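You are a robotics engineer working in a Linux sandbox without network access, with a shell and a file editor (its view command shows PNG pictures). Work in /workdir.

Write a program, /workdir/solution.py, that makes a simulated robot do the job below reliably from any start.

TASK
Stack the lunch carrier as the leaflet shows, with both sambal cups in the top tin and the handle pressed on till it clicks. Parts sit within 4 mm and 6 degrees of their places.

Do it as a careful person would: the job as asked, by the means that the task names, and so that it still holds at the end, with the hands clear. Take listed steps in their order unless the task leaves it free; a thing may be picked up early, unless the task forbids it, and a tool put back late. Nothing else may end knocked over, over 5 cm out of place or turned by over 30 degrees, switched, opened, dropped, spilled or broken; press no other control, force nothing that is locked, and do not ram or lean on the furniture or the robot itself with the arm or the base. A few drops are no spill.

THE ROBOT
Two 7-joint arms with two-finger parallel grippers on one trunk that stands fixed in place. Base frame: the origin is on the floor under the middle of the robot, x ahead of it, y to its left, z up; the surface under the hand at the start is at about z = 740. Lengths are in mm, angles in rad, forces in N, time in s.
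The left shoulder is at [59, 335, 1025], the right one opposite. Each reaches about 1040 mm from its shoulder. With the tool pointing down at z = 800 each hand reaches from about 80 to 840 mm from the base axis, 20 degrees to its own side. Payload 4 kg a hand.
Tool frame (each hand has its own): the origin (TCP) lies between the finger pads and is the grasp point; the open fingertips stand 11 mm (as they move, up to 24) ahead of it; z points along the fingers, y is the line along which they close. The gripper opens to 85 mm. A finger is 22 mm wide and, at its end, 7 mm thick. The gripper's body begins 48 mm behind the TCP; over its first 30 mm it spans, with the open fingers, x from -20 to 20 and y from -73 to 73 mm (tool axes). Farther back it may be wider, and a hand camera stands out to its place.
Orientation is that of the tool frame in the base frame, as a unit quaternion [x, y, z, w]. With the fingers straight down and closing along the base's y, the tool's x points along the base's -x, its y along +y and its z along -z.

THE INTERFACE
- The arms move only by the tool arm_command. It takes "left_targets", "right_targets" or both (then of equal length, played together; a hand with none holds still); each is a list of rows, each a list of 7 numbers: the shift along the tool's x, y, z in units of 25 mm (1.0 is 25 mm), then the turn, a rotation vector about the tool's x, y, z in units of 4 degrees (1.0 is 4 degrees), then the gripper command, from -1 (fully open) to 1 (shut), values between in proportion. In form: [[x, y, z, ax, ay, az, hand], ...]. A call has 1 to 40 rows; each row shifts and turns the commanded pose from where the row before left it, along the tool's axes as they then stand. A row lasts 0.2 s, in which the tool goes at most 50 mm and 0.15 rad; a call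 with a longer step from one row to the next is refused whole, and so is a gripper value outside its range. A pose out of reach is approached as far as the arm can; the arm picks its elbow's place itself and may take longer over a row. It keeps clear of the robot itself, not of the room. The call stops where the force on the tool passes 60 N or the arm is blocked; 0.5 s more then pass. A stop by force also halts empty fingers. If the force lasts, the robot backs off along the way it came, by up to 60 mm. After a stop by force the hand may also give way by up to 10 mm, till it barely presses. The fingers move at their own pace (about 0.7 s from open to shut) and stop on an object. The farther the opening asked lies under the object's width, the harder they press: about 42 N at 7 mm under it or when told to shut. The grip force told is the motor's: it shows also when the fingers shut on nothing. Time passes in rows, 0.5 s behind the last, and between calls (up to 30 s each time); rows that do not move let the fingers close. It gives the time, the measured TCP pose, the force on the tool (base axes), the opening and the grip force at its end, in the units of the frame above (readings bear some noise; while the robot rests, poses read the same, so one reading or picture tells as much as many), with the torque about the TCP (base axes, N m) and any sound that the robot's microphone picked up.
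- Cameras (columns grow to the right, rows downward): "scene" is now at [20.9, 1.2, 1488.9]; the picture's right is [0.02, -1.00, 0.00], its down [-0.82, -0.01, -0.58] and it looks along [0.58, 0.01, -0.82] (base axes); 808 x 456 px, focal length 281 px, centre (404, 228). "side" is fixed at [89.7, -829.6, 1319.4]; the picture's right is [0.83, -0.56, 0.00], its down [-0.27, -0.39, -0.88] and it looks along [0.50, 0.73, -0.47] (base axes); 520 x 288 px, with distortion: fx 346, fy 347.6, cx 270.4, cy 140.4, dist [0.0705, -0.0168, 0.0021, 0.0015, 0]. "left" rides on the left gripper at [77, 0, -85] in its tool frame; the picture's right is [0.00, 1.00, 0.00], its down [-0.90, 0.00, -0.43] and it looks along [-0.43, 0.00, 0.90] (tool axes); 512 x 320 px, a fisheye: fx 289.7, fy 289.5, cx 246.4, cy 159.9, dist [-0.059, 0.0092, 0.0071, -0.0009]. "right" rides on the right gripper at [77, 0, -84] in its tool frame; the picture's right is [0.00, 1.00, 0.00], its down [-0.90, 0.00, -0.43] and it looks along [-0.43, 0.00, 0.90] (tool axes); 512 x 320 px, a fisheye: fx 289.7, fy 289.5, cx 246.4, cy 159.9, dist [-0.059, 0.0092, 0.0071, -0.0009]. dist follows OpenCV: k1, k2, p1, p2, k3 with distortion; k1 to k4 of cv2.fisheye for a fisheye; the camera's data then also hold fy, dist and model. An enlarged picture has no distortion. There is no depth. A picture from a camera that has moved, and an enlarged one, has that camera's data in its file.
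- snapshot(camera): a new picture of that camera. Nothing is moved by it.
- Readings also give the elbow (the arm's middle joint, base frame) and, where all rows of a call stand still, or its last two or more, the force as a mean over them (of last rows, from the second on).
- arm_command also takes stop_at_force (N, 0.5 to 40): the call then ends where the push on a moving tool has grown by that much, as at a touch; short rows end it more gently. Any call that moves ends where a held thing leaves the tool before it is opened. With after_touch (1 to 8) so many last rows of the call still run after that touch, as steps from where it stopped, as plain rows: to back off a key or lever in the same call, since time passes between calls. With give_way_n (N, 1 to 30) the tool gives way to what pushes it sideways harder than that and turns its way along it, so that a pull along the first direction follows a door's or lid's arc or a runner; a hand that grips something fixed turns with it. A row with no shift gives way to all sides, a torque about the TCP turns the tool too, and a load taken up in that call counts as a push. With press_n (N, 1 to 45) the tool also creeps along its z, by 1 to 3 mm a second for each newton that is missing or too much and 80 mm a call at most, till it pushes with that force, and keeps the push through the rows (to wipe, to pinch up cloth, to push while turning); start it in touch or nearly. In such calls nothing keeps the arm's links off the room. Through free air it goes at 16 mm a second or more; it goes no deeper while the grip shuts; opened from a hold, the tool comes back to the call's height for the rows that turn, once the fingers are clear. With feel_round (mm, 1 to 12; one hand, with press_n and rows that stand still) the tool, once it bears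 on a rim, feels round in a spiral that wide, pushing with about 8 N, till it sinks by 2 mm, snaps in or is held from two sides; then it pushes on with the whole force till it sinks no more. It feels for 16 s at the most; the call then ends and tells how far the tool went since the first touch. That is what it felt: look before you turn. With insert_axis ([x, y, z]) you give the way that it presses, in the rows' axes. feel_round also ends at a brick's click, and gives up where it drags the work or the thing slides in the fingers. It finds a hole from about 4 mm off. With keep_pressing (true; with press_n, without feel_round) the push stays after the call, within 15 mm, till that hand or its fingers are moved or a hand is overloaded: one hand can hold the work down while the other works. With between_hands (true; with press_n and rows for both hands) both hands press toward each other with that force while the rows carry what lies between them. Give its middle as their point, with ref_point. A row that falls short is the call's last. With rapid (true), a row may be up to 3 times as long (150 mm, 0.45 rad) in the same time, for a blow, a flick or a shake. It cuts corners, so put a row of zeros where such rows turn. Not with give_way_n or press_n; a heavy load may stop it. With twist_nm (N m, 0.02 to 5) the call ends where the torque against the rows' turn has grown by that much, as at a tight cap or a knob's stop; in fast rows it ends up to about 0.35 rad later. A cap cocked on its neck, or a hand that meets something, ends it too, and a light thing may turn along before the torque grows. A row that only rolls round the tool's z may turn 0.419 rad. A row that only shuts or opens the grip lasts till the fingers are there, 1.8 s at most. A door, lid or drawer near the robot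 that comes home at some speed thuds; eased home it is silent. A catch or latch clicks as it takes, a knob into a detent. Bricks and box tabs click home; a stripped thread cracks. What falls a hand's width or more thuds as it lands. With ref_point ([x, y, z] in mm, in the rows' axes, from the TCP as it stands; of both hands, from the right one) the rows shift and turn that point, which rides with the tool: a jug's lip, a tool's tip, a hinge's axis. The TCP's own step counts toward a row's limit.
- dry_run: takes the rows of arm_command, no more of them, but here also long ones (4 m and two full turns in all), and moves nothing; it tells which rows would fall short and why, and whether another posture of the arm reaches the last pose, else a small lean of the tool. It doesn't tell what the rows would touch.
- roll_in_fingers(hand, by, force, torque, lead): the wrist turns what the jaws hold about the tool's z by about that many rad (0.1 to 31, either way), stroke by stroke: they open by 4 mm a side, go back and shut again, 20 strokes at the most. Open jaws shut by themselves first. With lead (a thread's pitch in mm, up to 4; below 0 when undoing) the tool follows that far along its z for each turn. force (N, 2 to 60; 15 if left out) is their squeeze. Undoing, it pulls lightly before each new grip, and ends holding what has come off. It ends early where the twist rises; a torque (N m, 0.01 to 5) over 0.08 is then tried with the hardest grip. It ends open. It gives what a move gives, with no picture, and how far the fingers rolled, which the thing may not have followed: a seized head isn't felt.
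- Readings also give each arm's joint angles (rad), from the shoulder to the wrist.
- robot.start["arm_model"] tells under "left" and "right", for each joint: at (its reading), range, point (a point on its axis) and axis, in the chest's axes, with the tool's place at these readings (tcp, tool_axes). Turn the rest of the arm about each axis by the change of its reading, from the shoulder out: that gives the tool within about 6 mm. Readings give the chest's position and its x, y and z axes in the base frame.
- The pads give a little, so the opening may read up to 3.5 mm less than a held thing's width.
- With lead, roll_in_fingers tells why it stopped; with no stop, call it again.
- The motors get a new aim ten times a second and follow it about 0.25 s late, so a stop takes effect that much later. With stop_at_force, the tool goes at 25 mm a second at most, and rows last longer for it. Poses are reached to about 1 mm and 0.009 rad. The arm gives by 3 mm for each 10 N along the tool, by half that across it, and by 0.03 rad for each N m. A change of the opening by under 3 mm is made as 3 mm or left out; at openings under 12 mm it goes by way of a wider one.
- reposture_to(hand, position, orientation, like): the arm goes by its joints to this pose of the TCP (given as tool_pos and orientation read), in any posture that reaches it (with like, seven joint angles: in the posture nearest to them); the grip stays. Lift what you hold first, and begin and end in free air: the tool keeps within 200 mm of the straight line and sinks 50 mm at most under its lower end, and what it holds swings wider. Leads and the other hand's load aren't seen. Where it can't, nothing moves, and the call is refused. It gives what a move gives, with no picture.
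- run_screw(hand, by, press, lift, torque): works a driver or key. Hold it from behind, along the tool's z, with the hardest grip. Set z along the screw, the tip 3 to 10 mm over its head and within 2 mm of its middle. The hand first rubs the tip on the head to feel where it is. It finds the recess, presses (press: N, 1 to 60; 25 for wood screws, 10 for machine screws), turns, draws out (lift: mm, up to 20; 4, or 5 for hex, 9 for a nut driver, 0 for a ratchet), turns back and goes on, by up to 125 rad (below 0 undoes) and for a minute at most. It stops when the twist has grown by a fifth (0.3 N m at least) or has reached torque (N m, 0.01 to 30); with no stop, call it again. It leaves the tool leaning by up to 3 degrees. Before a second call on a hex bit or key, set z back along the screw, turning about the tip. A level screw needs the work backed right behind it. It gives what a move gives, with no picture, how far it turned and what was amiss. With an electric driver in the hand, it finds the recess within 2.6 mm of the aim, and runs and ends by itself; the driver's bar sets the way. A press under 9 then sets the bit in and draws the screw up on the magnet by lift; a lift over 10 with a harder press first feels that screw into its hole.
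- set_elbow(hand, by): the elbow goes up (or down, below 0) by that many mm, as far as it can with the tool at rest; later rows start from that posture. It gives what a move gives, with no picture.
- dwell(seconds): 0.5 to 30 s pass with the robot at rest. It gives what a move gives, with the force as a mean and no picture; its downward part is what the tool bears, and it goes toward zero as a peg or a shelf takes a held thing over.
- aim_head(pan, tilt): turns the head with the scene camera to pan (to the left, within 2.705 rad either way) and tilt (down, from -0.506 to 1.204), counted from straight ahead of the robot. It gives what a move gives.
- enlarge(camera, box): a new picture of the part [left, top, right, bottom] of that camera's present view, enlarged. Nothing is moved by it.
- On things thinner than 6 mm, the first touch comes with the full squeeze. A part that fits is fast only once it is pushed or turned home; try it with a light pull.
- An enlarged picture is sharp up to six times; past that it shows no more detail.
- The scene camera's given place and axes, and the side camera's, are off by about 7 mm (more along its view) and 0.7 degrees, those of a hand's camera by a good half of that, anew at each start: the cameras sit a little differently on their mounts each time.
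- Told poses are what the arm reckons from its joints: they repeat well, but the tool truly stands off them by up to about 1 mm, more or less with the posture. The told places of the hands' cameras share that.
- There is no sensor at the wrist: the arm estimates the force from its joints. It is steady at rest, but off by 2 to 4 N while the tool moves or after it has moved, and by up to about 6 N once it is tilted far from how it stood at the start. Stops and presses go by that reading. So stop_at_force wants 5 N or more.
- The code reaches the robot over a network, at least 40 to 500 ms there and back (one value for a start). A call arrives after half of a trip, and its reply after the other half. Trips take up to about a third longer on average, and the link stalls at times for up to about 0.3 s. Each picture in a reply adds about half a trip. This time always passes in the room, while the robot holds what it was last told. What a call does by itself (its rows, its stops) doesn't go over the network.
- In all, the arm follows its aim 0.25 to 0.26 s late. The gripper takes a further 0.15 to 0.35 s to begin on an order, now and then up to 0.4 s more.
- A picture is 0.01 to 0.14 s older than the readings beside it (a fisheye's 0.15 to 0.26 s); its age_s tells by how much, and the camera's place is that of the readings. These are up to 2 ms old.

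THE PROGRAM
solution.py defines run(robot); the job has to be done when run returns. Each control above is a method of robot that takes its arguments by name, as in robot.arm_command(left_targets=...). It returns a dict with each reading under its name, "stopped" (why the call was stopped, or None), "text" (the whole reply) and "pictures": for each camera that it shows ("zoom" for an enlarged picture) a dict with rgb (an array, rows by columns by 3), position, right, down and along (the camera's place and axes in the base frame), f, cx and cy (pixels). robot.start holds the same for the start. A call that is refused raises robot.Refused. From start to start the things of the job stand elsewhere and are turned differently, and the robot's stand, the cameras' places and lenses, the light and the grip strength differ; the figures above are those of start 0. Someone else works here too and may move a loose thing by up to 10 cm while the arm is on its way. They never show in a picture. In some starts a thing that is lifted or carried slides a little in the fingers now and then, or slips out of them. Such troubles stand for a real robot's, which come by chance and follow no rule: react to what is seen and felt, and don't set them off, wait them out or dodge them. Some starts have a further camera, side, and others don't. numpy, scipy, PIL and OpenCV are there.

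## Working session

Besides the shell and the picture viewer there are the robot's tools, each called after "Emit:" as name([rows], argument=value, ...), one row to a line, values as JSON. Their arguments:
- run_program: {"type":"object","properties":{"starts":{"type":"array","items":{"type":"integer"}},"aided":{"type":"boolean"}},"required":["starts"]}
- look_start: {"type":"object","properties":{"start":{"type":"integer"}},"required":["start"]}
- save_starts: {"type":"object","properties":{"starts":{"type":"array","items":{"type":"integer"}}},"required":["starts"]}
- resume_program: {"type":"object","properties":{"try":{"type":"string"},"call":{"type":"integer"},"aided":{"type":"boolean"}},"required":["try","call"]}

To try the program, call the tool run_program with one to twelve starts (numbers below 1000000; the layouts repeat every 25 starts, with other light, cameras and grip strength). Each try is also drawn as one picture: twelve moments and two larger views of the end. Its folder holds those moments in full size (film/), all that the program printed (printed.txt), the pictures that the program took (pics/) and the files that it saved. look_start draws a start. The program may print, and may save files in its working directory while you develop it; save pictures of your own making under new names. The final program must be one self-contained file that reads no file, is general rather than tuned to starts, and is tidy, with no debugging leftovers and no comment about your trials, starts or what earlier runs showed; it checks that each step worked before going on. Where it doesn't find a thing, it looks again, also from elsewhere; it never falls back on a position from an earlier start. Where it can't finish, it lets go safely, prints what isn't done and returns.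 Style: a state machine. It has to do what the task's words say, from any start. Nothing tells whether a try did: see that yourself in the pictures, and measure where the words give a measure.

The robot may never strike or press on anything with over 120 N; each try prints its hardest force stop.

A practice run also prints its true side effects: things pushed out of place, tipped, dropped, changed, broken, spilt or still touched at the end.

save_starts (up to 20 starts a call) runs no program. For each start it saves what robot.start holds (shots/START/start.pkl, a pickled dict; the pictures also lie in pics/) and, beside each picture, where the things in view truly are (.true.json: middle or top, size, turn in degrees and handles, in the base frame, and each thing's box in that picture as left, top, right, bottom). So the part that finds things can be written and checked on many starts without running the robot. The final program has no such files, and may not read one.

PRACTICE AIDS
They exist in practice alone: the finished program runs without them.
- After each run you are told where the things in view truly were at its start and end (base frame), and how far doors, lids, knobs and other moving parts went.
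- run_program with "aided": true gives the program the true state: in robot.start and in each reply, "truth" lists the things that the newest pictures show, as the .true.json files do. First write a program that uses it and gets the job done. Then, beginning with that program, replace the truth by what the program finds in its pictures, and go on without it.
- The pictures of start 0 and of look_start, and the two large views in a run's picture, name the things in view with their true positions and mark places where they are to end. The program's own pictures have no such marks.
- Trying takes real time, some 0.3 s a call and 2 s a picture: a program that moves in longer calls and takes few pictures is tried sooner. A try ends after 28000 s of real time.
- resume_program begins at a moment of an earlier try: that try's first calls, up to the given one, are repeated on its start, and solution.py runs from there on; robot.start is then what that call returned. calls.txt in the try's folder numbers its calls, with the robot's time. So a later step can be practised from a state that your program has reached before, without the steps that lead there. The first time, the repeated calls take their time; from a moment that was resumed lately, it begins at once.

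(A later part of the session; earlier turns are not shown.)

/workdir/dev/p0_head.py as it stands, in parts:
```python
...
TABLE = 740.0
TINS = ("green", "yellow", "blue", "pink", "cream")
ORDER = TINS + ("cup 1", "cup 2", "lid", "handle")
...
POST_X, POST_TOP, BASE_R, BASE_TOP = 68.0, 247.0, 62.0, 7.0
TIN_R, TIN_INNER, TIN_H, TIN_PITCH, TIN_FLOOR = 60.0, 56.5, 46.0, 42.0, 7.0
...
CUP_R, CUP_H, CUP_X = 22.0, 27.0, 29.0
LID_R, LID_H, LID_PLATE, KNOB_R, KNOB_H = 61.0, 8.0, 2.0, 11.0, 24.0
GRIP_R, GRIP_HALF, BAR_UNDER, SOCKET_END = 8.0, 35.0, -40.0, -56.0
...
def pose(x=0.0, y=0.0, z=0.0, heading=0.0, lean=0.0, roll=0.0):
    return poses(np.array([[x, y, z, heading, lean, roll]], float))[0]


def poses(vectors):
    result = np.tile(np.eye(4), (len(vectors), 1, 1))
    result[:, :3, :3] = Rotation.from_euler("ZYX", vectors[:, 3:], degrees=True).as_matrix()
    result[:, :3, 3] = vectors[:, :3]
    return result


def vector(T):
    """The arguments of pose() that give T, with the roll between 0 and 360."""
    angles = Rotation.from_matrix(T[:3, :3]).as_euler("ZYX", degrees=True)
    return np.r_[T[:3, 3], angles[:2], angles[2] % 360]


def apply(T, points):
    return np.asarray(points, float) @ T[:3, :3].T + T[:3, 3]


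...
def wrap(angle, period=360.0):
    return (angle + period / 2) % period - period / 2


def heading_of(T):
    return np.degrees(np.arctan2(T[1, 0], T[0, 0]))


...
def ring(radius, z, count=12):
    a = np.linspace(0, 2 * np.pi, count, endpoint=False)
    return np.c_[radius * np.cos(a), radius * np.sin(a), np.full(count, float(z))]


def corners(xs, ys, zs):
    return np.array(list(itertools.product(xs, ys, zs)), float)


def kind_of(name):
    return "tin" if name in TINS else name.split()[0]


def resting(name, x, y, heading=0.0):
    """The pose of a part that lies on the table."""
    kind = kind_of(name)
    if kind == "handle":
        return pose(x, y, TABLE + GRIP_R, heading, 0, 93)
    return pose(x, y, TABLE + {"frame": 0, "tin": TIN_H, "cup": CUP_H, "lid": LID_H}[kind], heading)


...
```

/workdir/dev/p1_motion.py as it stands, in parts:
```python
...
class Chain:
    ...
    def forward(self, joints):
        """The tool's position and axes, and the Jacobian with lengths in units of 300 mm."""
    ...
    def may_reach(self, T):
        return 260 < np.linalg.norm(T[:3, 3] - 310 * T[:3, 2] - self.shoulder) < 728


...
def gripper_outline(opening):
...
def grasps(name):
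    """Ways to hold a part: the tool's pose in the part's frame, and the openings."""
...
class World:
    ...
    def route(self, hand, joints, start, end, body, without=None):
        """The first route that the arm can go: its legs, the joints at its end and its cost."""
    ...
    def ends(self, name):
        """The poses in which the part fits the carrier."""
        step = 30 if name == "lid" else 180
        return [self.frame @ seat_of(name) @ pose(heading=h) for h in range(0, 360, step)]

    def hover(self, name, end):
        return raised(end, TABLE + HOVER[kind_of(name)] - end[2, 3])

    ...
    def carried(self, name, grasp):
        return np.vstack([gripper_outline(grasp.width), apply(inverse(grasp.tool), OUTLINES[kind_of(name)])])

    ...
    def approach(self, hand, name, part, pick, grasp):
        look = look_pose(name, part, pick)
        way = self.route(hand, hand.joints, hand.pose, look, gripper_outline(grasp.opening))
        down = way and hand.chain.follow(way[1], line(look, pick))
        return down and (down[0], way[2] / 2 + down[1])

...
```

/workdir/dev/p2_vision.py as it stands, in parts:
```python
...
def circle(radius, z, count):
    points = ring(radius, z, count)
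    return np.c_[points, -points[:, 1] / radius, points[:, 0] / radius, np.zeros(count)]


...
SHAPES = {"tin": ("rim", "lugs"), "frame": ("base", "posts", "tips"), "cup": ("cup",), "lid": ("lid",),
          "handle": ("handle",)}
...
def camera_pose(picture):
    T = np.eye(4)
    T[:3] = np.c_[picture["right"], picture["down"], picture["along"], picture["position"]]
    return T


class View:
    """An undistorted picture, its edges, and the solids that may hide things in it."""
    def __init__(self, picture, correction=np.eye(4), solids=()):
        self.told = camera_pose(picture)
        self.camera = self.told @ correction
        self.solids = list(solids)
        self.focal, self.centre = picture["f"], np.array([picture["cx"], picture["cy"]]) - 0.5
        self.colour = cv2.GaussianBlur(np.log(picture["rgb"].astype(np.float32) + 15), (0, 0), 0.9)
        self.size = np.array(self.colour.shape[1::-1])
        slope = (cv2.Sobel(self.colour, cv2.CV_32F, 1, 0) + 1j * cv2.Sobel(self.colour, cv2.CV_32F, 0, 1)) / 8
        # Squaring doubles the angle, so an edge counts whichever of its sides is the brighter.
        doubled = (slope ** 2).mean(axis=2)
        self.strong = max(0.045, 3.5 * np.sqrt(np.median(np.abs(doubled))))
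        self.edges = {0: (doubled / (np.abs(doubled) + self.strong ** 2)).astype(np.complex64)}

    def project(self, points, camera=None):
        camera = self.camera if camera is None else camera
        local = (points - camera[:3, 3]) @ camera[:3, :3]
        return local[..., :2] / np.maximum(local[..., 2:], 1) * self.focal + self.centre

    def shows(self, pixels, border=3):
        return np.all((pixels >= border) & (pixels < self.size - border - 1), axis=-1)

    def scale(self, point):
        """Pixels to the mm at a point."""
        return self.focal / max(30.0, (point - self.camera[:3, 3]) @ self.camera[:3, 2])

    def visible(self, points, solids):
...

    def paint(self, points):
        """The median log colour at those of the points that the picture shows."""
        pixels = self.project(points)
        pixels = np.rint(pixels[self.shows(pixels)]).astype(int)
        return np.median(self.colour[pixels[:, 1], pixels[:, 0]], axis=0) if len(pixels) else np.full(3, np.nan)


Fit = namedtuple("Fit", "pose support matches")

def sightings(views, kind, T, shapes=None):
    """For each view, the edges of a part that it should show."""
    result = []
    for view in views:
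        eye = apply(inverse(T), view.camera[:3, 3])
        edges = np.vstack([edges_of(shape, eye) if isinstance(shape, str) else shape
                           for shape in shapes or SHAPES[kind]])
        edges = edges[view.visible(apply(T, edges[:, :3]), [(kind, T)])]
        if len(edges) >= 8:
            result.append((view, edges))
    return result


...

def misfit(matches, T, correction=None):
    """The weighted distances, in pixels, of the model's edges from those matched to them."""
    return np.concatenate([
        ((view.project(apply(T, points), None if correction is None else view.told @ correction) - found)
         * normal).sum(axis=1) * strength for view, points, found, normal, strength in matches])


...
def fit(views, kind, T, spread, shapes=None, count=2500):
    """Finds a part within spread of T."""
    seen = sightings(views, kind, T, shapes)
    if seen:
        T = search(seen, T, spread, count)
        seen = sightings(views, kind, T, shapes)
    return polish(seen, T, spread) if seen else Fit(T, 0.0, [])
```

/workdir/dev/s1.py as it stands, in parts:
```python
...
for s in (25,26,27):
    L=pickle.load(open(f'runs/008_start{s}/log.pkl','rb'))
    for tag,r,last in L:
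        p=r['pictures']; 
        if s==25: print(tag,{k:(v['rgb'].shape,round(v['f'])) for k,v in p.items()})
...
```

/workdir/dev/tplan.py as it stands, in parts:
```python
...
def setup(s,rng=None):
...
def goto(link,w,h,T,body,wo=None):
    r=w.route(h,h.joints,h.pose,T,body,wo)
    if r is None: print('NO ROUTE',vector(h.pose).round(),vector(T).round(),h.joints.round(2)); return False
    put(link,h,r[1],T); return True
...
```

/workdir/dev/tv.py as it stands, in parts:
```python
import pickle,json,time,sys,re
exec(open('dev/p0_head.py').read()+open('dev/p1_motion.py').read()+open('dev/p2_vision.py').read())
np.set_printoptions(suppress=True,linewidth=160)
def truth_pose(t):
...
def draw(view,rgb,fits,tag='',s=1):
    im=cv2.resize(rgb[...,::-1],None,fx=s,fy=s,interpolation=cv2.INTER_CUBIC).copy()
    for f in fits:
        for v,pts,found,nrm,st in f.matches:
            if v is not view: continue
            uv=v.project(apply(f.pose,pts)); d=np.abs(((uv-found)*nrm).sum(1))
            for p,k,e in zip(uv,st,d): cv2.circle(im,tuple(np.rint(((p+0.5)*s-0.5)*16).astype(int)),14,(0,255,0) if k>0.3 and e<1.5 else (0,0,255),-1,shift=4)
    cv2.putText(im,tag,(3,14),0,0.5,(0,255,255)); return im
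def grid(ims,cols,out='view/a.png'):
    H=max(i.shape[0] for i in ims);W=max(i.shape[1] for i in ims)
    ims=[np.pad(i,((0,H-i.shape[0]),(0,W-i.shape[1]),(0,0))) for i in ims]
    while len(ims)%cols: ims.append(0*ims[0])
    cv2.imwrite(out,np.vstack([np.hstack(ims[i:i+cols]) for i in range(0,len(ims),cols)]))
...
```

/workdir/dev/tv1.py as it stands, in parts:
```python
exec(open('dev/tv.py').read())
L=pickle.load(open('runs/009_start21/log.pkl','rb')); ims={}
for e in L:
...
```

View /workdir/view/a.png

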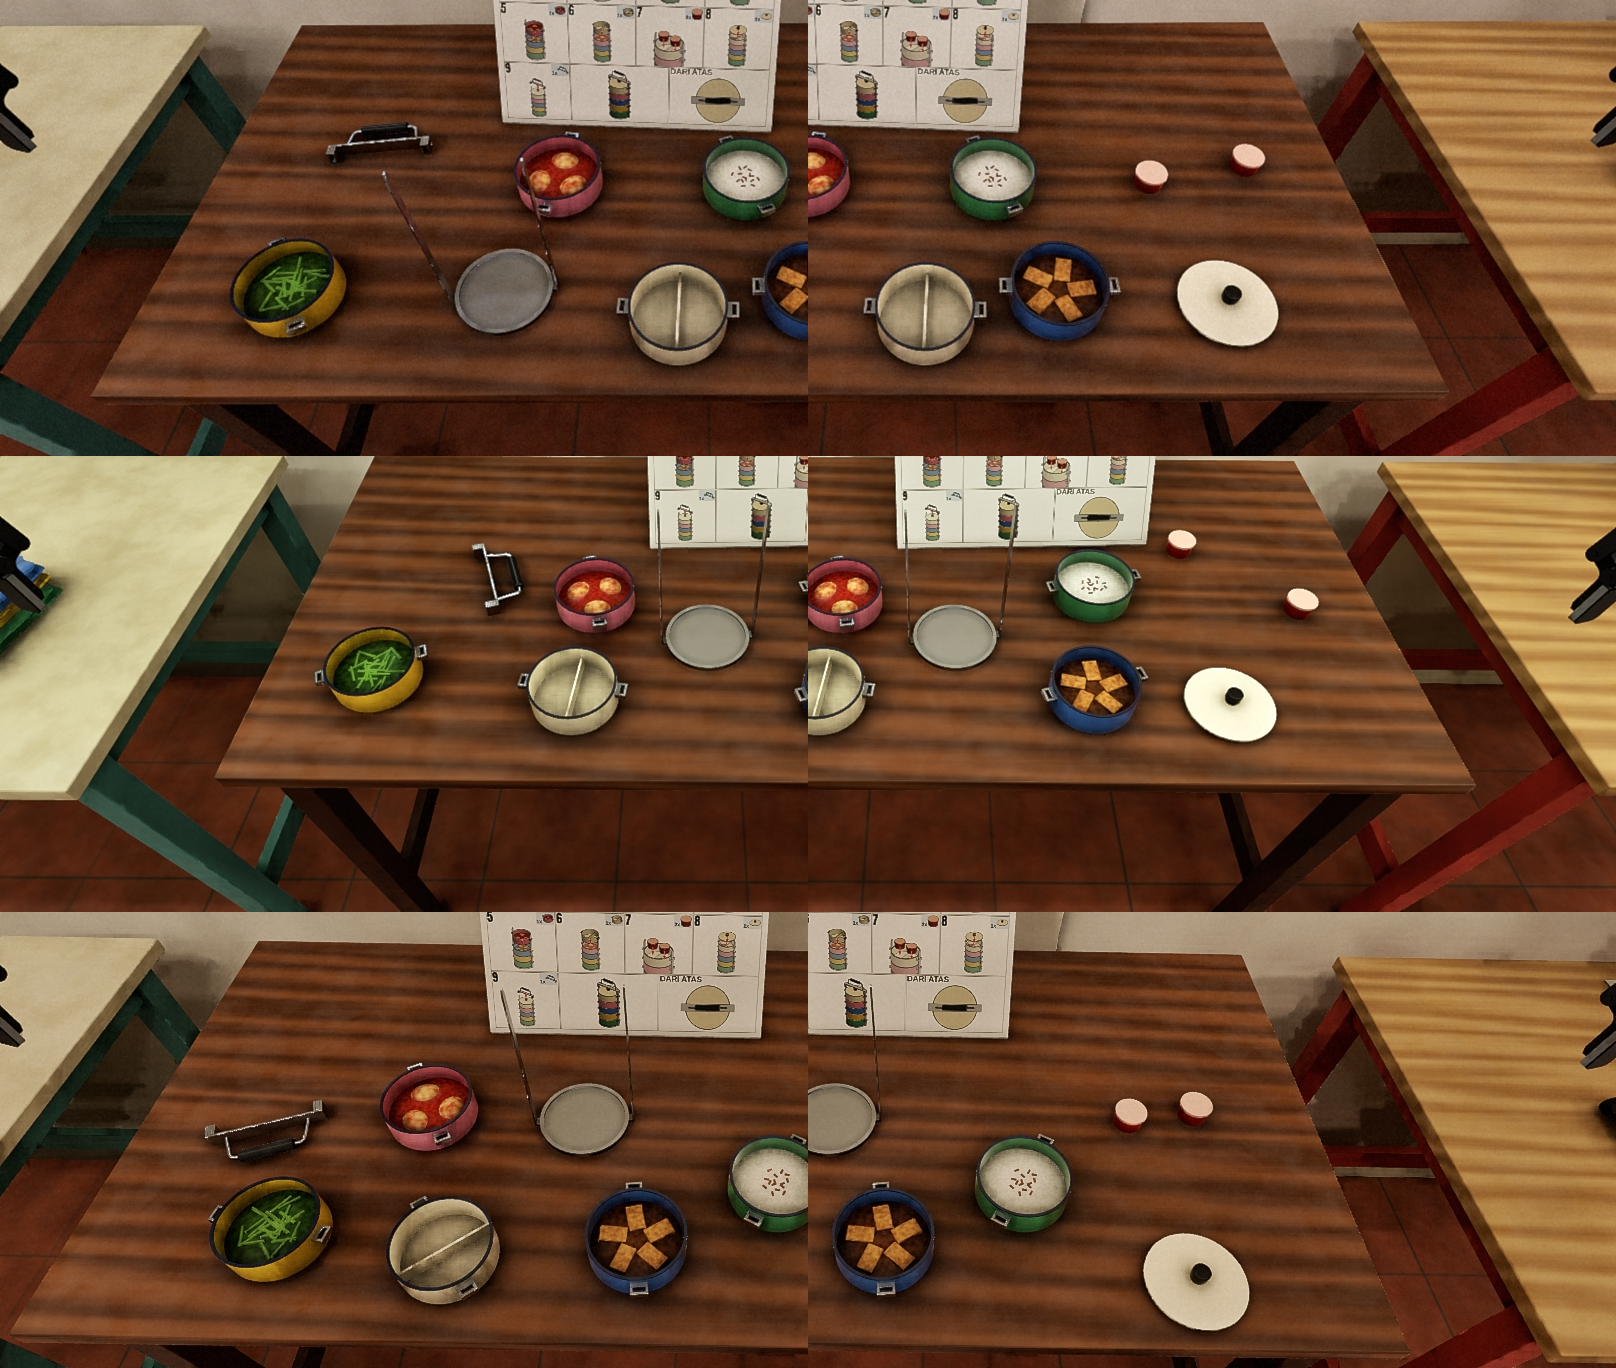

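```bash
cd /workdir; cat > dev/s2.py <<'E'
import json
for s in range(25):
    T=json.load(open(f'shots/{s}/pics/000_scene.true.json'))['things']
    g=lambda n:[(int(t['centre'][0]),int(t['centre'][1]),int(t['yaw'])) for t in T if n in t['name']]
    print(s,'F',g('frame'),'H',g('handle'),'C',[c[:2] for c in g('cup')],'L',g('leaflet'), set(t['foot_top_z'][0] for t in T if 'foot_top_z' in t))
E
python3 dev/s2.py; tail -40 runs/009_start21/printed.txt | cut -c1-260
```

```text
0 F [(469, 236, -83)] H [(732, 465, 97)] C [(679, -459), (648, -311)] L [] {737.0, 740.0}
1 F [(671, -35, -84)] H [(791, 295, 20)] C [(868, -415), (733, -569)] L [] {737.0, 740.0}
2 F [(595, 136, 94)] H [(553, 561, -70)] C [(600, -281), (615, -376)] L [] {737.0, 740.0}
3 F [(640, 56, 24)] H [(653, 491, 114)] C [(728, -220), (444, -252)] L [] {737.0, 740.0}
4 F [(564, 27, 8)] H [(787, 421, 138)] C [(723, -384), (731, -507)] L [] {737.0, 740.0}
5 F [(611, 47, 169)] H [(698, 410, -125)] C [(590, -249), (700, -268)] L [] {737.0, 740.0}
6 F [(695, 20, 2)] H [(726, 421, -90)] C [(741, -353), (622, -407)] L [] {737.0, 740.0}
7 F [(615, 114, -89)] H [(658, 512, -168)] C [(640, -435), (838, -216)] L [] {737.0, 740.0}
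8 F [(605, 53, -119)] H [(755, 483, -72)] C [(726, -470), (760, -332)] L [] {737.0, 740.0}
9 F [(470, -73, 67)] H [(826, 276, -116)] C [(478, -265), (602, -460)] L [] {737.0, 740.0}
10 F [(704, -54, 98)] H [(690, 319, 91)] C [(762, -486), (659, -440)] L [] {737.0, 740.0}
11 F [(620, -22, -114)] H [(802, 410, 79)] C [(779, -375), (617, -533)] L [] {737.0, 740.0}
12 F [(498, 73, -3)] H [(753, 459, -132)] C [(592, -477), (828, -438)] L [] {737.0, 740.0}
13 F [(635, -85, 163)] H [(707, 375, 99)] C [(803, -404), (552, -238)] L [] {737.0, 740.0}
14 F [(699, -90, -2)] H [(751, 413, -131)] C [(678, -214), (649, -392)] L [] {737.0, 740.0}
15 F [(655, 0, 8)] H [(816, 406, 34)] C [(759, -379), (848, -504)] L [] {737.0, 740.0}
16 F [(687, 76, -112)] H [(717, 435, -32)] C [(836, -363), (512, -398)] L [] {737.0, 740.0}
17 F [(654, -120, 56)] H [(756, 268, -124)] C [(606, -634), (434, -517)] L [] {737.0, 740.0}
18 F [(390, 194, -11)] H [(600, 107, -116)] C [(545, -373), (686, -485)] L [] {737.0, 740.0}
19 F [(710, 104, -117)] H [(839, 506, 87)] C [(561, -383), (732, -400)] L [] {737.0, 740.0}
20 F [(496, 14, -101)] H [(644, 453, 66)] C [(807, -255), (654, -346)] L [] {737.0, 740.0}
21 F [(463, 0, 88)] H [(603, 310, 102)] C [(614, -347), (615, -439)] L [] {737.0, 740.0}
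22 F [(595, 72, 174)] H [(790, 573, -108)] C [(733, 146), (718, -277)] L [] {737.0, 740.0}
23 F [(546, 40, -178)] H [(646, 390, -118)] C [(741, -248), (550, -332)] L [] {737.0, 740.0}
24 F [(675, -32, 89)] H [(584, 338, -87)] C [(481, -249), (604, -529)] L [] {737.0, 740.0}
   shut [627.2, 310.8, 766.9, -78.0, 11.9, 180.4] F [ 1.7  0.2 -1.6] w 16.0 33.5 None []
   lifted [627.3, 312.0, 807.3, -77.6, 12.1, 179.8] F [ 0.1 -0.6 -1.1] w 16.0 34.1 None []
    T lunch carrier handle [603.0, 311.0, 790.0] 103.0 94 [778.0, 803.0]
    exp [ 6.264e+02  3.160e+02  7.883e+02  1.024e+02 -1.000e-01  9.320e+01]
   hover [443.0, -0.7, 1056.2, -82.4, -0.8, 272.9] F [-0.6 -2.2  1.1] w 16.0 33.8 None []
   hover2 [444.3, -1.1, 1053.8, -81.8, -0.9, 272.8] F [ 0.1 -1.9  0.8] w 16.0 34.0 None []
    want [ 4.438e+02 -1.700e+00  1.054e+03 -8.200e+01 -6.000e-01  2.729e+02]
    T lunch carrier frame [463.0, 1.0, 863.0] 86.0 0 [740.0, 987.0]
    T lunch carrier handle [463.0, 2.0, 1030.0] 86.0 1 [997.0, 1062.0]
   seated True [444.1, -2.3, 1028.3, -81.9, -0.5, 273.1] F [ 1.  -1.6  4. ] w 16.0 34.1 stopped in row 9 (left hand): the force on the tool changed by as much as was asked; the commanded pose now lies on the row's line, as far along as the tool got []
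    want [ 4.438e+02 -1.700e+00  1.026e+03 -8.200e+01 -6.000e-01  2.729e+02]
    T lunch carrier frame [463.0, 1.0, 863.0] 86.0 0 [740.0, 987.0]
    T lunch carrier handle [463.0, 1.0, 1004.0] 86.0 0 [972.0, 1036.0]
   pressed False [444.4, -2.7, 1026.4, -81.9, -0.8, 274.5] F [ 1.2 -4.8 26.7] w 16.0 33.6 None ['heard: snap']
time: 326.5
left_tool_pos: [444.4, -2.7, 1026.4]
left_orientation: [-0.516, 0.441, -0.485, 0.551]
left_contact_force: [1.2, -4.8, 26.7]
left_torque: [0.23, -0.55, 0.24]
left_grip_width: 16.0
left_grip_force: 33.6
left_joint angles: [1.501, 0.838, 0.197, 2.077, 1.613, 1.491, -1.358]
left_elbow: [86.9, 17.9, 1305.9]
right_tool_pos: [339.5, -501.0, 1119.9]
right_orientation: [0.675, 0.738, 0.0, -0.001]
right_contact_force: [1.0, 0.3, -0.6]
right_torque: [-0.05, 0.3, 0.1]
right_grip_width: 45.2
right_grip_force: 0.0
right_joint angles: [-0.358, 0.03, 0.204, 1.592, -0.007, 1.522, 2.22]
right_elbow: [70.9, -340.1, 1445.0]
left joints allow a turn about the tool's z of: [4.363, -1.571]
chest position: [-0.2, -0.2, 1024.7]
chest axes: [[1.0, 0.0, 0.0003], [0.0, 1.0, 0.0001], [-0.0003, -0.0001, 1.0]]
head pan, tilt: [-0.072, 0.97]
heard: snap
    T lunch carrier frame [463.0, 1.0, 863.0] 86.0 0 [740.0, 987.0]
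    T lunch carrier handle [463.0, 1.0, 1003.0] 86.0 0 [971.0, 1035.0]
    T lunch carrier frame [435.0, -2.0, 874.0] 86.0 12 [737.0, 1010.0]
    T lunch carrier handle [405.0, -5.0, 1010.0] 86.0 12 [974.0, 1046.0]
```

```bash
cd /workdir; cat > dev/s3.py <<'E'
import sys; sys.argv=sys.argv[:1]
exec(open('dev/tplan.py').read().split("if __name__")[0])
np.set_printoptions(suppress=True,linewidth=160,precision=2)
rng=np.random.default_rng(0)
def ik(ch,q,T):
    for _ in range(150):
        tcp,R,J=ch.forward(q)
        e=np.r_[(T[:3,3]-tcp)/300,Rotation.from_matrix(T[:3,:3]@R.T).as_rotvec()]
        if np.abs(e).max()<2e-3: return q
        d=J.T@np.linalg.solve(J@J.T+1e-2*np.eye(6),e); q=q+d/max(1,np.abs(d).max()/0.3)
for s in (8,9,11,19,3):
    link,hands,w=setup(s)
    for h in hands: goto(link,w,h,h.home,gripper_outline(85))
    n='handle'; w.stacked=list(ORDER[:-1]); w.loose={n:w.loose[n]}
    h=hands[0]; print('layout',s,vector(w.frame).round(),'range',np.array(link.state['arm_model']['left']['range']).round(2).tolist() if s==8 else '')
    for g in grasps(n)[::3]:
        pick=w.loose[n]@g.tool; a=w.approach(h,n,w.loose[n],pick,g)
        print(' pick',vector(pick).round(),a)
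        if not a: continue
        for end in w.ends(n):
            over=w.hover(n,end)@g.tool
            if not h.chain.may_reach(over): print('   out',vector(over).round(), np.linalg.norm(over[:3,3]-310*over[:3,2]-h.chain.shoulder)); continue
            print('   end',vector(over).round(),ik(h.chain,a[0],over),bool(w.route(h,a[0],pick,over,w.carried(n,g),n)))
E
python3 dev/s3.py
```

```text
layout 8 [ 605.   53.  740. -119.    0.    0.] range [[-3.05, 3.05], [-2.2, 2.2], [-3.05, 3.05], [0.03, 2.53], [-3.05, 3.05], [-2.04, 2.04], [-3.05, 3.05]]
 pick [732. 476. 765. -72.   0. 180.] None
 pick [732. 476. 765. 108.   0. 180.] None
layout 9 [470. -73. 740.  67.   0.   0.] range 
 pick [ 804.  287.  765. -116.    0.  180.] None
 pick [804. 287. 765.  64.   0. 180.] None
layout 11 [ 620.  -22.  740. -114.    0.    0.] range 
 pick [826. 405. 765.  79.   0. 180.] None
 pick [ 826.  405.  765. -101.    0.  180.] None
layout 19 [ 710.  104.  740. -117.    0.    0.] range 
 pick [863. 505. 765.  87.   0. 180.] None
 pick [863. 505. 765. -93.   0. 180.] None
layout 3 [640.  56. 740.  24.   0.   0.] range 
 pick [675. 501. 765. 114.   0. 180.] (array([-0.33,  1.06, -0.13,  1.04,  0.13,  1.05, -1.79]), np.float64(0.11611111111111111))
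   end [ 633.   72. 1054.   24.   -0.   87.] [-0.76  1.66 -1.67  1.83  0.74  0.1  -0.69] True
   out [ 647.   40. 1054. -156.    0.   87.] 919.5359895427245
 pick [675. 501. 765. -66.   0. 180.] (array([-0.53,  1.16, -0.67,  1.03,  0.67,  1.15,  1.07]), np.float64(0.01611111111111111))
   end [ 633.   72. 1054. -156.    0.  273.] [-0.74  1.35 -1.32  1.83  1.74 -0.37  1.26] True
   out [ 647.   40. 1054.   24.    0.  273.] 919.5359895427245
```

```bash
cd /workdir
cat > dev/tc.py <<'E'
exec(open('dev/tv.py').read())
# colour statistics at the parts, relative to the table
def probes(name):
    k=kind_of(name)
    disc=lambda r,z: np.vstack([ring(r*f,z,16) for f in (0.45,0.75,1)])
    if k=='tin': return [np.vstack([ring(TIN_R+0.3,z,48) for z in(-14,-22,-30)]+[ring(TIN_INNER-.3,-9,48)]), disc(38,-18), ring(58.2,0.2,48)]
    if k=='lid': return [np.vstack([ring(30,.2,16),ring(48,.2,16)]), disc(6,KNOB_H-3)+[0,0,3]]
    if k=='frame': return [np.vstack([ring(30,5,16),ring(48,5,16)]), disc(6,KNOB_H+8)]
    if k=='cup': return [disc(15,0), ring(CUP_R-1,-17,24)]
    return [corners(np.linspace(-28,28,8),(0,),(0,))+[0,8.2,0]]
D={}
def add(v,truth):
    tab=v.paint(corners(np.arange(420,860,20),np.arange(-560,561,20),(TABLE,)))
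    if not np.isfinite(tab).all(): return
    D.setdefault('table',[]).append([tab])
    for t in truth:
        n,T=truth_pose(t)
        if T is None or T[2,3]>800 or not v.shows(v.project(T[:3,3]),40): continue
        f=fit([v],kind_of(n),T,[25,25,0,10 if n not in('cup','lid') else 0,0,0] if n!='handle' else [25,0,25,0,10,0])
        row=[]
        for p in probes(n):
            P=apply(f.pose,p); m=v.visible(P,[(kind_of(n),f.pose)]); row.append(v.paint(P[m])-tab)
        D.setdefault(n,[]).append(row); S.setdefault(n,[]).append(round(f.support,2))
S={}
for s in range(25,31):
    for tag,r,last in pickle.load(open(f'runs/008_start{s}/log.pkl','rb')):
        if tag=='half': add(View(r['pictures']['zoom']),r['truth'])
def rep():
  for n,a in D.items():
    a=np.array(a); f=np.stack([a.mean(-1),a[...,0]-a[...,1],a[...,2]-a[...,1]],-1)
    print(n,len(a),S.get(n,''));
    for i in range(f.shape[1]): print('    ',np.nanmedian(f[:,i],0).round(2),np.nanstd(f[:,i],0).round(2))
rep(); D.clear(); S.clear(); print('HAND')
for e in pickle.load(open('runs/009_start21/log.pkl','rb')):
    if 'look' in e['tag']: add(View(e['pic'],solids=[(e['width'],e['tool'])]),e['truth'])
rep()
E
python3 dev/tc.py 2>&1 | grep -v Warn
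```

```text
table 12 
     [ 4.36  0.42 -0.39] [0.14 0.05 0.05]
frame 10 [0.77, 0.69, 0.7, 0.65, 0.88, 0.91, 0.87, 0.87, 0.87, 0.87]
     [ 0.69 -0.37  0.3 ] [0.04 0.02 0.01]
     [ 0.72 -0.37  0.3 ] [0.05 0.01 0.01]
green 7 [0.85, 0.81, 0.82, 0.93, 0.97, 0.94, 0.91]
     [-0.18 -0.71 -0.12] [0.07 0.07 0.02]
     [ 1.   -0.38  0.32] [0.07 0.03 0.01]
     [-0.19 -0.45  0.33] [0.05 0.03 0.06]
yellow 6 [0.9, 0.79, 0.72, 0.93, 0.8, 0.97]
     [ 0.   -0.14 -0.83] [0.04 0.02 0.04]
     [-0.28 -0.81 -0.53] [0.07 0.03 0.09]
     [-0.45 -0.27  0.31] [0.05 0.05 0.09]
pink 6 [0.87, 0.84, 0.85, 0.95, 0.84, 0.92]
     [0.23 0.26 0.44] [0.05 0.02 0.02]
     [ 0.29  0.26 -0.1 ] [0.04 0.07 0.05]
     [-0.19 -0.    0.5 ] [0.02 0.02 0.07]
cream 7 [0.96, 0.97, 0.81, 0.75, 0.98, 0.87, 0.98]
     [ 0.61 -0.29  0.16] [0.05 0.02 0.02]
     [ 0.79 -0.34  0.18] [0.07 0.01 0.01]
     [-0.17 -0.32  0.36] [0.06 0.03 0.04]
handle 6 [0.79, 0.81, 0.78, 0.78, 0.65, 0.84]
     [-0.25 -0.3   0.3 ] [0.15 0.1  0.07]
blue 8 [0.88, 0.7, 0.87, 0.88, 0.86, 0.91, 0.82, 0.91]
     [-0.21 -0.59  0.76] [0.06 0.03 0.04]
     [ 0.36 -0.02 -0.28] [0.02 0.01 0.02]
     [-0.18 -0.37  0.52] [0.04 0.05 0.04]
cup 12 [0.79, 0.76, 0.74, 0.71, 0.85, 0.81, 0.77, 0.82, 0.74, 0.73, 0.91, 0.84]
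     [ 1.06 -0.3   0.29] [0.06 0.03 0.02]
     [-0.81  0.72  0.05] [0.05 0.08 0.11]
lid 6 [0.76, 0.87, 0.93, 0.82, 0.94, 0.88]
     [ 1.08 -0.39  0.3 ] [0.06 0.03 0.02]
     [-0.75 -0.3   0.21] [0.05 0.01 0.02]
HAND
table 9 
     [ 4.26  0.43 -0.36] [0.09 0.04 0.05]
green 1 [0.46]
     [ 0.23 -0.56  0.02] [0. 0. 0.]
     [ 0.98 -0.35  0.22] [0. 0. 0.]
     [ 0.28 -0.61  0.05] [0. 0. 0.]
yellow 1 [0.55]
     [-0.15 -0.18 -0.93] [0. 0. 0.]
     [-0.04 -0.63 -0.33] [0. 0. 0.]
     [-0.13 -0.33  0.42] [0. 0. 0.]
blue 1 [0.48]
     [-0.43 -0.4   0.62] [0. 0. 0.]
     [ 0.43  0.07 -0.38] [0. 0. 0.]
     [-0.09 -0.39  0.62] [0. 0. 0.]
pink 1 [0.61]
     [-0.03  0.55  0.25] [0. 0. 0.]
     [ 0.05  0.53 -0.14] [0. 0. 0.]
     [-0.24 -0.23  0.51] [0. 0. 0.]
cream 1 [0.47]
     [ 0.76 -0.3   0.07] [0. 0. 0.]
     [ 0.71 -0.31  0.14] [0. 0. 0.]
     [ 0.47 -0.38  0.38] [0. 0. 0.]
cup 2 [0.41, 0.43]
     [ 0.9  -0.18  0.16] [0.04 0.   0.02]
     [-0.73  0.13 -0.04] [0.03 0.03 0.02]
lid 1 [0.25]
     [ 1.04 -0.39  0.23] [0. 0. 0.]
     [-0.68 -0.34  0.26] [0. 0. 0.]
handle 1 [0.59]
     [-0.32 -0.31  0.25] [0. 0. 0.]
```

```bash
cd /workdir; python3 - <<'E'
s=open('dev/p2_vision.py').read()
s=s.replace('''        self.told = camera_pose(picture)
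        self.camera = self.told @ correction
''','''        self.told = camera_pose(picture)
        self.camera = self.told @ correction
''')
a=s.index('    def paint(self'); b=s.index('Fit = namedtuple')
s=s[:a]+'''    def paint(self, points):
        """The colours at these points: brightness over the picture's, log red/green, log blue/green."""
        pixels = np.clip(np.rint(self.project(points)).astype(int), 0, self.size - 1)
        red, green, blue = np.moveaxis(self.colour[pixels[..., 1], pixels[..., 0]], -1, 0)
        return np.stack([(red + green + blue) / 3 - self.usual, red - green, blue - green], axis=-1)


'''+s[b:]
s=s.replace('''        self.size = np.array(self.colour.shape[1::-1])
''','''        self.size = np.array(self.colour.shape[1::-1])
        self.usual = np.percentile(self.colour.mean(axis=2), 40)
''')
s=s.replace('''def misfit(matches, T, correction=None):''','''def misfit(matches, T):''')
s=s.replace('''    return np.concatenate([
        ((view.project(apply(T, points), None if correction is None else view.told @ correction) - found)
         * normal).sum(axis=1) * strength for view, points, found, normal, strength in matches])''','''    return np.concatenate([((view.project(apply(T, points)) - found) * normal).sum(axis=1) * strength
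                           for view, points, found, normal, strength in matches])''')
s+='''

# ---------------------------------------------------------------- finding the parts

def disc(radius, z):
    return np.vstack([ring(radius * share, z, 16) for share in (0.45, 0.75, 1)])


# Places on each kind of part, and the colours that each part has there, as View.paint gives them.
PATCHES = {
    "tin": (np.vstack([ring(TIN_R + 0.3, z, 32) for z in (-14, -22, -30)] + [ring(TIN_INNER - 0.3, -9, 32)]),
            disc(38, -18)),
    "frame": (disc(50, BASE_TOP), disc(6, LID_H + KNOB_H)),
    "lid": (disc(50, 0.2)[16:], disc(6, KNOB_H)),
    "cup": (disc(15, 0), ring(CUP_R - 1, -17, 24)),
    "handle": (corners(np.linspace(-28, 28, 15), (GRIP_R, -GRIP_R), (0,)),),
}
COLOURS = {
    "green": ((-0.1, -0.29, -0.5), (1.0, 0.04, -0.1)),
    "yellow": ((0.0, 0.28, -1.22), (-0.2, -0.35, -0.85)),
    "blue": ((-0.25, -0.13, 0.33), (0.4, 0.42, -0.68)),
    "pink": ((0.15, 0.75, 0.0), (0.2, 0.75, -0.5)),
    "cream": ((0.65, 0.13, -0.25), (0.8, 0.1, -0.21)),
    "frame": ((0.7, 0.05, -0.09), (0.7, 0.05, -0.09)),
    "lid": ((1.05, 0.03, -0.1), (-0.7, 0.1, -0.15)),
    "cup": ((1.0, 0.14, -0.12), (-0.75, 1.0, -0.35)),
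    "handle": ((-0.35, 0.12, -0.09),),
}
GOOD_COLOUR, GOOD_SUPPORT = 0.42, 0.6


def discord(view, name, T):
    """How far the colours at a pose are from those of the named part."""
    kind, worst = kind_of(name), []
    for patch, colour in zip(PATCHES[kind], COLOURS[name.split()[0]]):
        points = apply(T, patch)
        points = points[view.visible(points, [(kind, T)])]
        if len(points) >= 4:
            worst.append(np.linalg.norm((np.median(view.paint(points), axis=0) - colour) * (0.4, 1, 1)))
    return max(worst, default=np.inf)


def hints(view, name, level):
    """Places at that height where a part's round edge, or the handle's black grip, may be."""
    kind = kind_of(name)
    if (kind, level) not in view.hints:
        xs, ys = np.arange(250, 1000, 4), np.arange(-780, 781, 4)
        places = np.stack(np.meshgrid(xs, ys, [level], indexing="ij"), axis=-1)[:, :, 0].astype(float)
        shown = view.shows(view.project(places), 0)
        if kind == "handle":
            off = (view.paint(places) - (-0.7, 0.1, -0.1)) * (0.4, 1, 1)
            score = cv2.GaussianBlur(np.exp(-(off ** 2).sum(axis=-1) / 0.1) * shown, (0, 0), 2.5)
        else:
            radius, z = {"tin": (TIN_R - 1.5, 0), "frame": (BASE_R, BASE_TOP), "lid": (LID_R, 0), "cup": (CUP_R, 0)}[kind]
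            candidates = np.tile(np.eye(4), (shown.sum(), 1, 1))
            candidates[:, :3, 3] = places[shown]
            score = np.zeros(shown.shape)
            score[shown] = view.score(candidates, circle(radius, z, 32), 2.0) if shown.any() else 0
        peaks = (score == maximum_filter(score, 7)) & (score > 0)
        view.hints[kind, level] = places[peaks][np.argsort(-score[peaks])[:40 if kind == "cup" else 16]]
    return view.hints[kind, level]


def find(view, name, level):
    """All poses at that height where the picture shows such a part, each with how well it does."""
    kind, result = kind_of(name), []
    for place in hints(view, name, level):
        T = pose(*place, roll=93 * (kind == "handle"))
        if kind == "handle":
            dark = {h: -view.paint(apply(pose(*place, h), corners(np.arange(-36, 37, 4), (0,), (0,))))[:, 0].mean()
                    for h in range(0, 180, 10)}
            starts = [pose(*place, max(dark, key=dark.get) + h, 0, 93) for h in (0, 180)]
            fits = [fit([view], kind, T, (25, 0, 10, 0, 20, 0), count=1500) for T in starts]
        elif discord(view, name, T) > GOOD_COLOUR:
            continue
        else:
            fits = [fit([view], kind, T, (6, 6, 0, 0, 0, 0), [shape for shape in SHAPES[kind][:1]], 200)]
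            if kind in ("tin", "frame"):
                fits = [fit([view], kind, turned(view, kind, fits[0].pose), (3, 3, 0, 5, 0, 0), count=300)]
        for found in fits:
            off = discord(view, name, found.pose)
            if found.support > GOOD_SUPPORT - 0.1 and off < GOOD_COLOUR and view.frames(found.pose, kind):
                result.append((found.support - off, found.pose))
    return result


def turned(view, kind, T):
    """The pose turned so that its lugs or uprights lie best on the picture's edges."""
    best = []
    for heading in range(0, 180, 30):
        for _, edges in sightings([view], kind, T @ pose(heading=heading), SHAPES[kind][1:2]):
            trials = T @ poses(corners((0,), (0,), (0,)).repeat(31, axis=0) @ np.zeros((3, 6))
                               + np.outer(heading + np.arange(-15, 16), np.eye(6)[3]))
            best += zip(view.score(trials, edges, 1.0) / np.sqrt(len(edges)), trials)
    return max(best, key=lambda pair: pair[0], default=(0, T))[1]
'''
s=s.replace('''    def scale(self, point):''','''    def frames(self, T, kind):
        """Whether most of a part lies within the picture."""
        return self.shows(self.project(apply(T, ring(CUP_R if kind == "cup" else TIN_R, 0)))).mean() > 0.8

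    def scale(self, point):''')
s=s.replace('''        self.edges = {0:''','''        self.hints = {}
        self.edges = {0:''')
open('dev/p2_vision.py','w').write(s)
E
cat > dev/tf.py <<'E'
exec(open('dev/tv.py').read())
def test(views,truth,tag):
    out=tag; t0=time.time()
    for n in TINS+('cup 1','lid','frame','handle'):
        Ts=[T for k,T in map(truth_pose,truth) if k==n.split()[0]]
        if not Ts: continue
        R=sorted([r for v in views for r in find(v,n,resting(n,0,0)[2,3])],key=lambda r:-r[0])
        good=[];bad=[]
        for q,P in R:
            T=min(Ts,key=lambda T:np.linalg.norm(T[:2,3]-P[:2,3])); d=np.linalg.norm(T[:2,3]-P[:2,3])
            a=0 if n in('cup 1','lid') else wrap(heading_of(P)-heading_of(T),360 if n=='handle' else 180)
            (good if d<35 and (n!='handle' or abs(a)<30) else bad).append((q,d,a))
        out+=f" |{n[:2]} "+(f"{good[0][0]:.2f}"+(f"({good[0][2]:.0f})" if abs(good[0][2])>3 else '') if good else 'MISS')+(f" x{bad[0][0]:.2f}" if bad else '')
    print(out,f'{time.time()-t0:.0f}s',flush=True)
for s in range(25,31):
    L=[r for tag,r,last in pickle.load(open(f'runs/008_start{s}/log.pkl','rb')) if tag=='half']
    test([View(r['pictures']['zoom']) for r in L],L[0]['truth']+[t for t in L[1]['truth'] if t not in L[0]['truth']],str(s))
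E
python3 dev/tf.py 2>&1 | grep -v Warn
```

```text
25 |gr 0.75 |ye 0.80 |bl 0.78 |pi 0.76 |cr 0.92 |cu 0.54 |li 0.66 |fr 0.73 |ha 0.43 7s
26 |gr 0.69 |ye 0.63 |bl 0.51 |pi 0.65 |cr 0.68 x0.25 |cu 0.57 |li 0.71 |fr 0.57(6) |ha 0.73 x0.26 8s
27 |gr 0.81 |ye 0.64 |bl 0.73 |pi 0.80 |cr 0.61 |cu 0.44 |li 0.77 |fr 0.53(5) |ha MISS 7s
28 |gr 0.87 |ye 0.86 |bl 0.80 |pi 0.76 |cr 0.91 x0.17 |cu 0.68 |li 0.76 |fr 0.85 |ha 0.67 x0.41 8s
29 |gr 0.81 |ye 0.72 |bl 0.60 |pi 0.62 |cr 0.76 x0.19 |cu 0.61 |li 0.89 |fr MISS |ha 0.41 7s
30 |gr 0.79 |ye 0.86 |bl 0.74 |pi 0.68 |cr 0.88 x0.20 |cu 0.75 |li 0.83 |fr 0.79 |ha 0.71 7s
```

```bash
cd /workdir; cat > dev/tf2.py <<'E'
exec(open('dev/tv.py').read())
ims=[]
def crop(im,v,P,h,s):
    u=(v.project(P)*s).astype(int); im=np.pad(im,((h,h),(h,h),(0,0))); return im[u[1]:u[1]+2*h,u[0]:u[0]+2*h]
for s,n in ((25,'handle'),(27,'handle'),(29,'handle'),(26,'frame'),(27,'frame'),(29,'frame')):
    L=[r for tag,r,last in pickle.load(open(f'runs/008_start{s}/log.pkl','rb')) if tag=='half']
    r=L[0]; v=View(r['pictures']['zoom']); T=[T for k,T in map(truth_pose,r['truth']) if k==n][0]
    f=fit([v],n,T,(25,0,25,0,8,0) if n=='handle' else (25,25,0,5,0,0))
    H=hints(v,n,resting(n,0,0)[2,3]); d=np.linalg.norm(H[:,:2]-f.pose[:2,3],axis=1)
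    print(s,n,round(f.support,2),round(discord(v,n,f.pose),2),d.argmin(),d.min().round(),(vector(f.pose)-vector(T)).round(1), np.median(v.paint(apply(f.pose,PATCHES[n][0])),0).round(2))
    sc=3 if n=='handle' else 2
    P=apply(f.pose,[0,0,-20 if n=='handle' else 120])
    ims.append(crop(draw(v,r['pictures']['zoom']['rgb'],[f],'',sc),v,P,230,sc))
grid(ims,3)
E
python3 dev/tf2.py
```

```text
25 handle 0.79 0.18 0 16.0 [-3.4 -5.3  0.2  0.7 -0.  -0. ] [-0.42  0.16 -0.05]
27 handle 0.79 0.08 0 3.0 [16.9 12.7  1.1 -1.2  0.1 -0. ] [-0.49  0.15 -0.17]
29 handle 0.66 0.25 0 9.0 [-24.3   6.6   0.6   1.4  -0.1  -0. ] [-0.59  0.18 -0.11]
26 frame 0.69 0.13 1 4.0 [-18.8  -0.4   0.    5.4   0.    0. ] [ 0.98  0.03 -0.14]
27 frame 0.67 0.13 2 3.0 [8.5 1.7 0.  4.5 0.  0. ] [ 0.79  0.12 -0.19]
29 frame 0.87 0.09 2 2.0 [-12.6   9.9   0.    1.1   0.    0. ] [ 0.81  0.04 -0.04]
```

View /workdir/view/a.png

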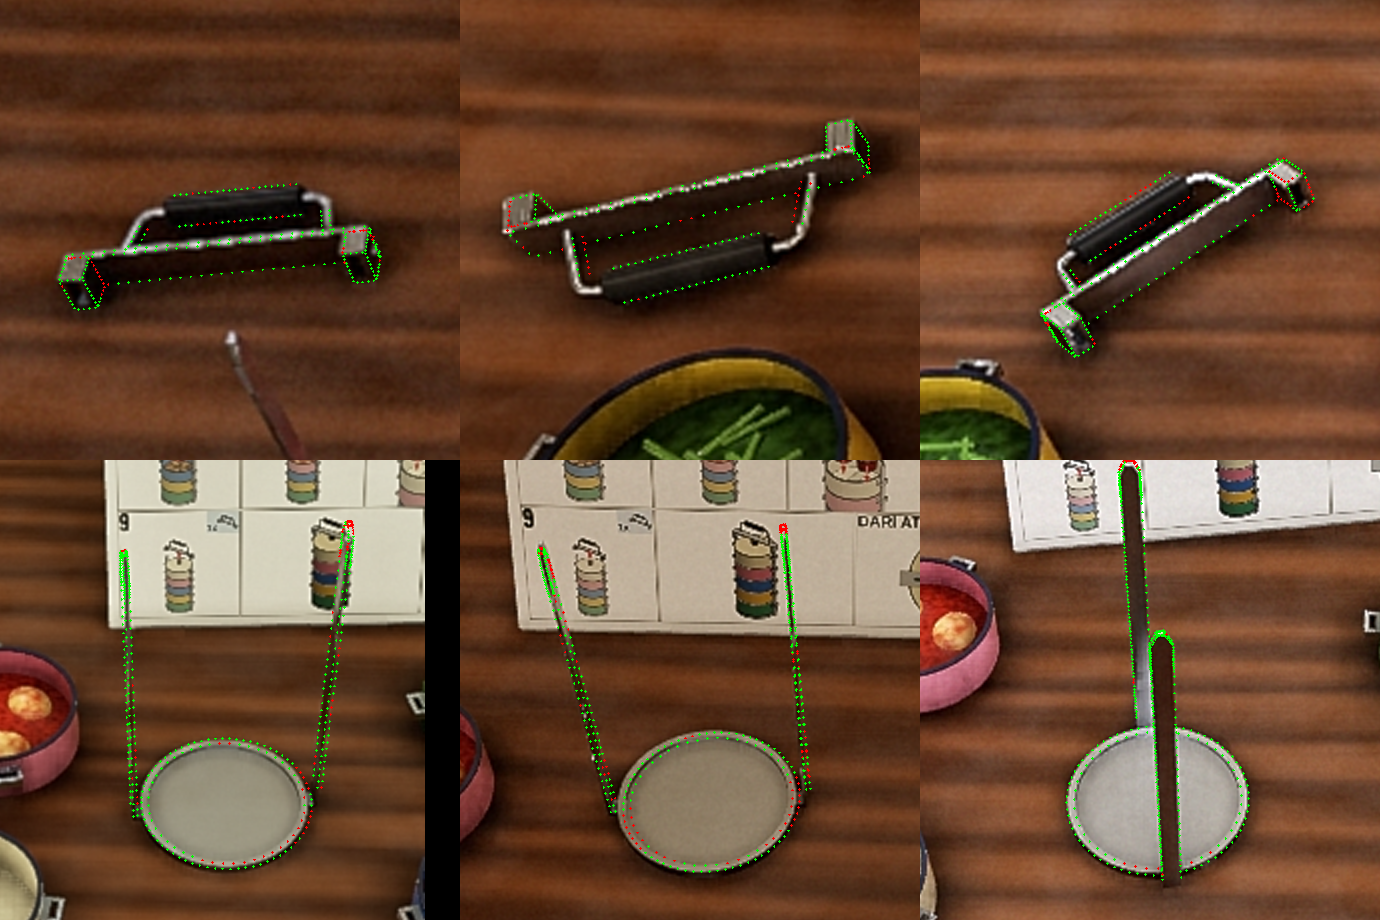

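```bash
cd /workdir; python3 - <<'E'
s=open('dev/p2_vision.py').read()
a=s.index('def find(view')
s=s[:a]+'''def turned(view, kind, T, reach):
    """The pose within reach of T, at any heading, that lies best on the picture's edges."""
    start, best = vector(T), []
    shifts = np.arange(-reach, reach + 1, 4)
    steps = np.insert(corners(shifts, shifts, np.arange(-14, 16, 2.5 if reach else 1)), [2, 3, 3], 0, axis=1)
    for start[3] in range(0, 360 if kind == "handle" else 180, 30):
        for _, edges in sightings([view], kind, pose(*start), SHAPES[kind][1:2]):
            trials, edges = poses(start + steps), edges[::1 + len(edges) // 90]
            score = view.score(trials, edges, 1 + reach / 20) / len(edges)
            best.append((score.max(), trials[score.argmax()]))
    return max(best, key=lambda pair: pair[0], default=(0, T))[1]


def find(view, name, level):
    """All poses at that height where the picture shows such a part, each with how well it does."""
    kind, result = kind_of(name), []
    for place in hints(view, name, level):
        if kind == "handle":
            found = fit([view], kind, turned(view, kind, pose(*place, roll=93), 28), (4, 0, 4, 0, 4, 0), count=300)
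        elif discord(view, name, pose(*place)) < GOOD_COLOUR:
            found = fit([view], kind, pose(*place), (6, 6, 0, 0, 0, 0), SHAPES[kind][:1], 200)
            if kind in ("tin", "frame"):
                found = fit([view], kind, turned(view, kind, found.pose, 0), (3, 3, 0, 5, 0, 0), count=300)
        else:
            continue
        off = discord(view, name, found.pose)
        if found.support > GOOD_SUPPORT - 0.1 and off < GOOD_COLOUR and view.frames(found.pose, kind):
            result.append((found.support - off, found.pose))
    return result


def find_leaflet(view):
    """Cylinders that cover the leaflet: a wide white sheet that rises from the table, leaning back."""
    xs, ys = np.arange(560, 1120, 5), np.arange(-600, 601, 5)
    places = np.stack(np.meshgrid(xs, ys, [TABLE], indexing="ij"), axis=-1)[:, :, 0]
    off = np.linalg.norm((view.paint(places) - (0.95, 0.04, -0.08)) * (0.4, 1, 1), axis=-1)
    white = ((off < 0.3) & view.shows(view.project(places))).astype(np.uint8)
    white = cv2.morphologyEx(white, cv2.MORPH_CLOSE, np.ones((1, 5)))
    white = cv2.morphologyEx(white, cv2.MORPH_OPEN, np.ones((1, 37)), borderValue=0)
    foot = [(xs[column.argmax()], y) for column, y in zip(white.T, ys) if column.sum() > 5]
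    return foot
'''
s=s.replace('"frame": (disc(50, BASE_TOP), disc(6, LID_H + KNOB_H)),','"frame": (disc(50, BASE_TOP),),')
s=s.replace('"frame": ((0.7, 0.05, -0.09), (0.7, 0.05, -0.09)),','"frame": ((0.8, 0.05, -0.1),),')
s=s.replace('[:40 if kind == "cup" else 16]','[:{"cup": 40, "handle": 5}.get(kind, 16)]')
s=s.replace('for shape in shapes or SHAPES[kind]])','for shape in shapes or SHAPES[kind]])')
open('dev/p2_vision.py','w').write(s)
E
python3 dev/tf.py 2>&1 | grep -v Warn
cat > dev/tf3.py <<'E'
exec(open('dev/tv.py').read())
ims=[]
for s in range(25,31):
    L=pickle.load(open(f'runs/008_start{s}/log.pkl','rb')); r=L[0][1]; p=r['pictures']['scene']; v=View(p)
    print(s,[{k:t[k] for k in t if k not in('name',)} for t in r['truth'] if 'leaflet' in t['name']])
    im=cv2.resize(p['rgb'][...,::-1],None,fx=2,fy=2)
    for x,y in find_leaflet(v): cv2.circle(im,tuple((2*v.project(np.array([x,y,TABLE]))).astype(int)),1,(0,0,255),-1)
    ims.append(im[100:560,500:1100])
grid(ims,3)
E
python3 dev/tf3.py
```

```text
25 |gr 0.75 |ye 0.80 |bl 0.78 |pi 0.76 |cr 0.92 |cu 0.54 |li 0.66 |fr 0.72 |ha 0.60 5s
26 |gr 0.69 |ye 0.63 |bl 0.51 |pi 0.65 |cr 0.68 x0.22 |cu 0.57 |li 0.71 |fr 0.66(6) |ha 0.69 5s
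27 |gr 0.81 |ye 0.64 |bl 0.73 |pi 0.80 |cr 0.61 |cu 0.44 |li 0.77 |fr 0.55(5) |ha 0.68 4s
28 |gr 0.87 |ye 0.86 |bl 0.80 |pi 0.76 |cr 0.91 x0.17 |cu 0.68 |li 0.76 |fr 0.86 |ha 0.67 5s
29 |gr 0.81 |ye 0.72 |bl 0.60 |pi 0.62 |cr 0.76 x0.19 |cu 0.61 |li 0.89 |fr 0.79 |ha 0.40 5s
30 |gr 0.79 |ye 0.86 |bl 0.74 |pi 0.68 |cr 0.88 x0.19 |cu 0.75 |li 0.83 |fr 0.79 |ha 0.67 5s
25 []
26 []
27 []
28 []
29 []
30 []
```

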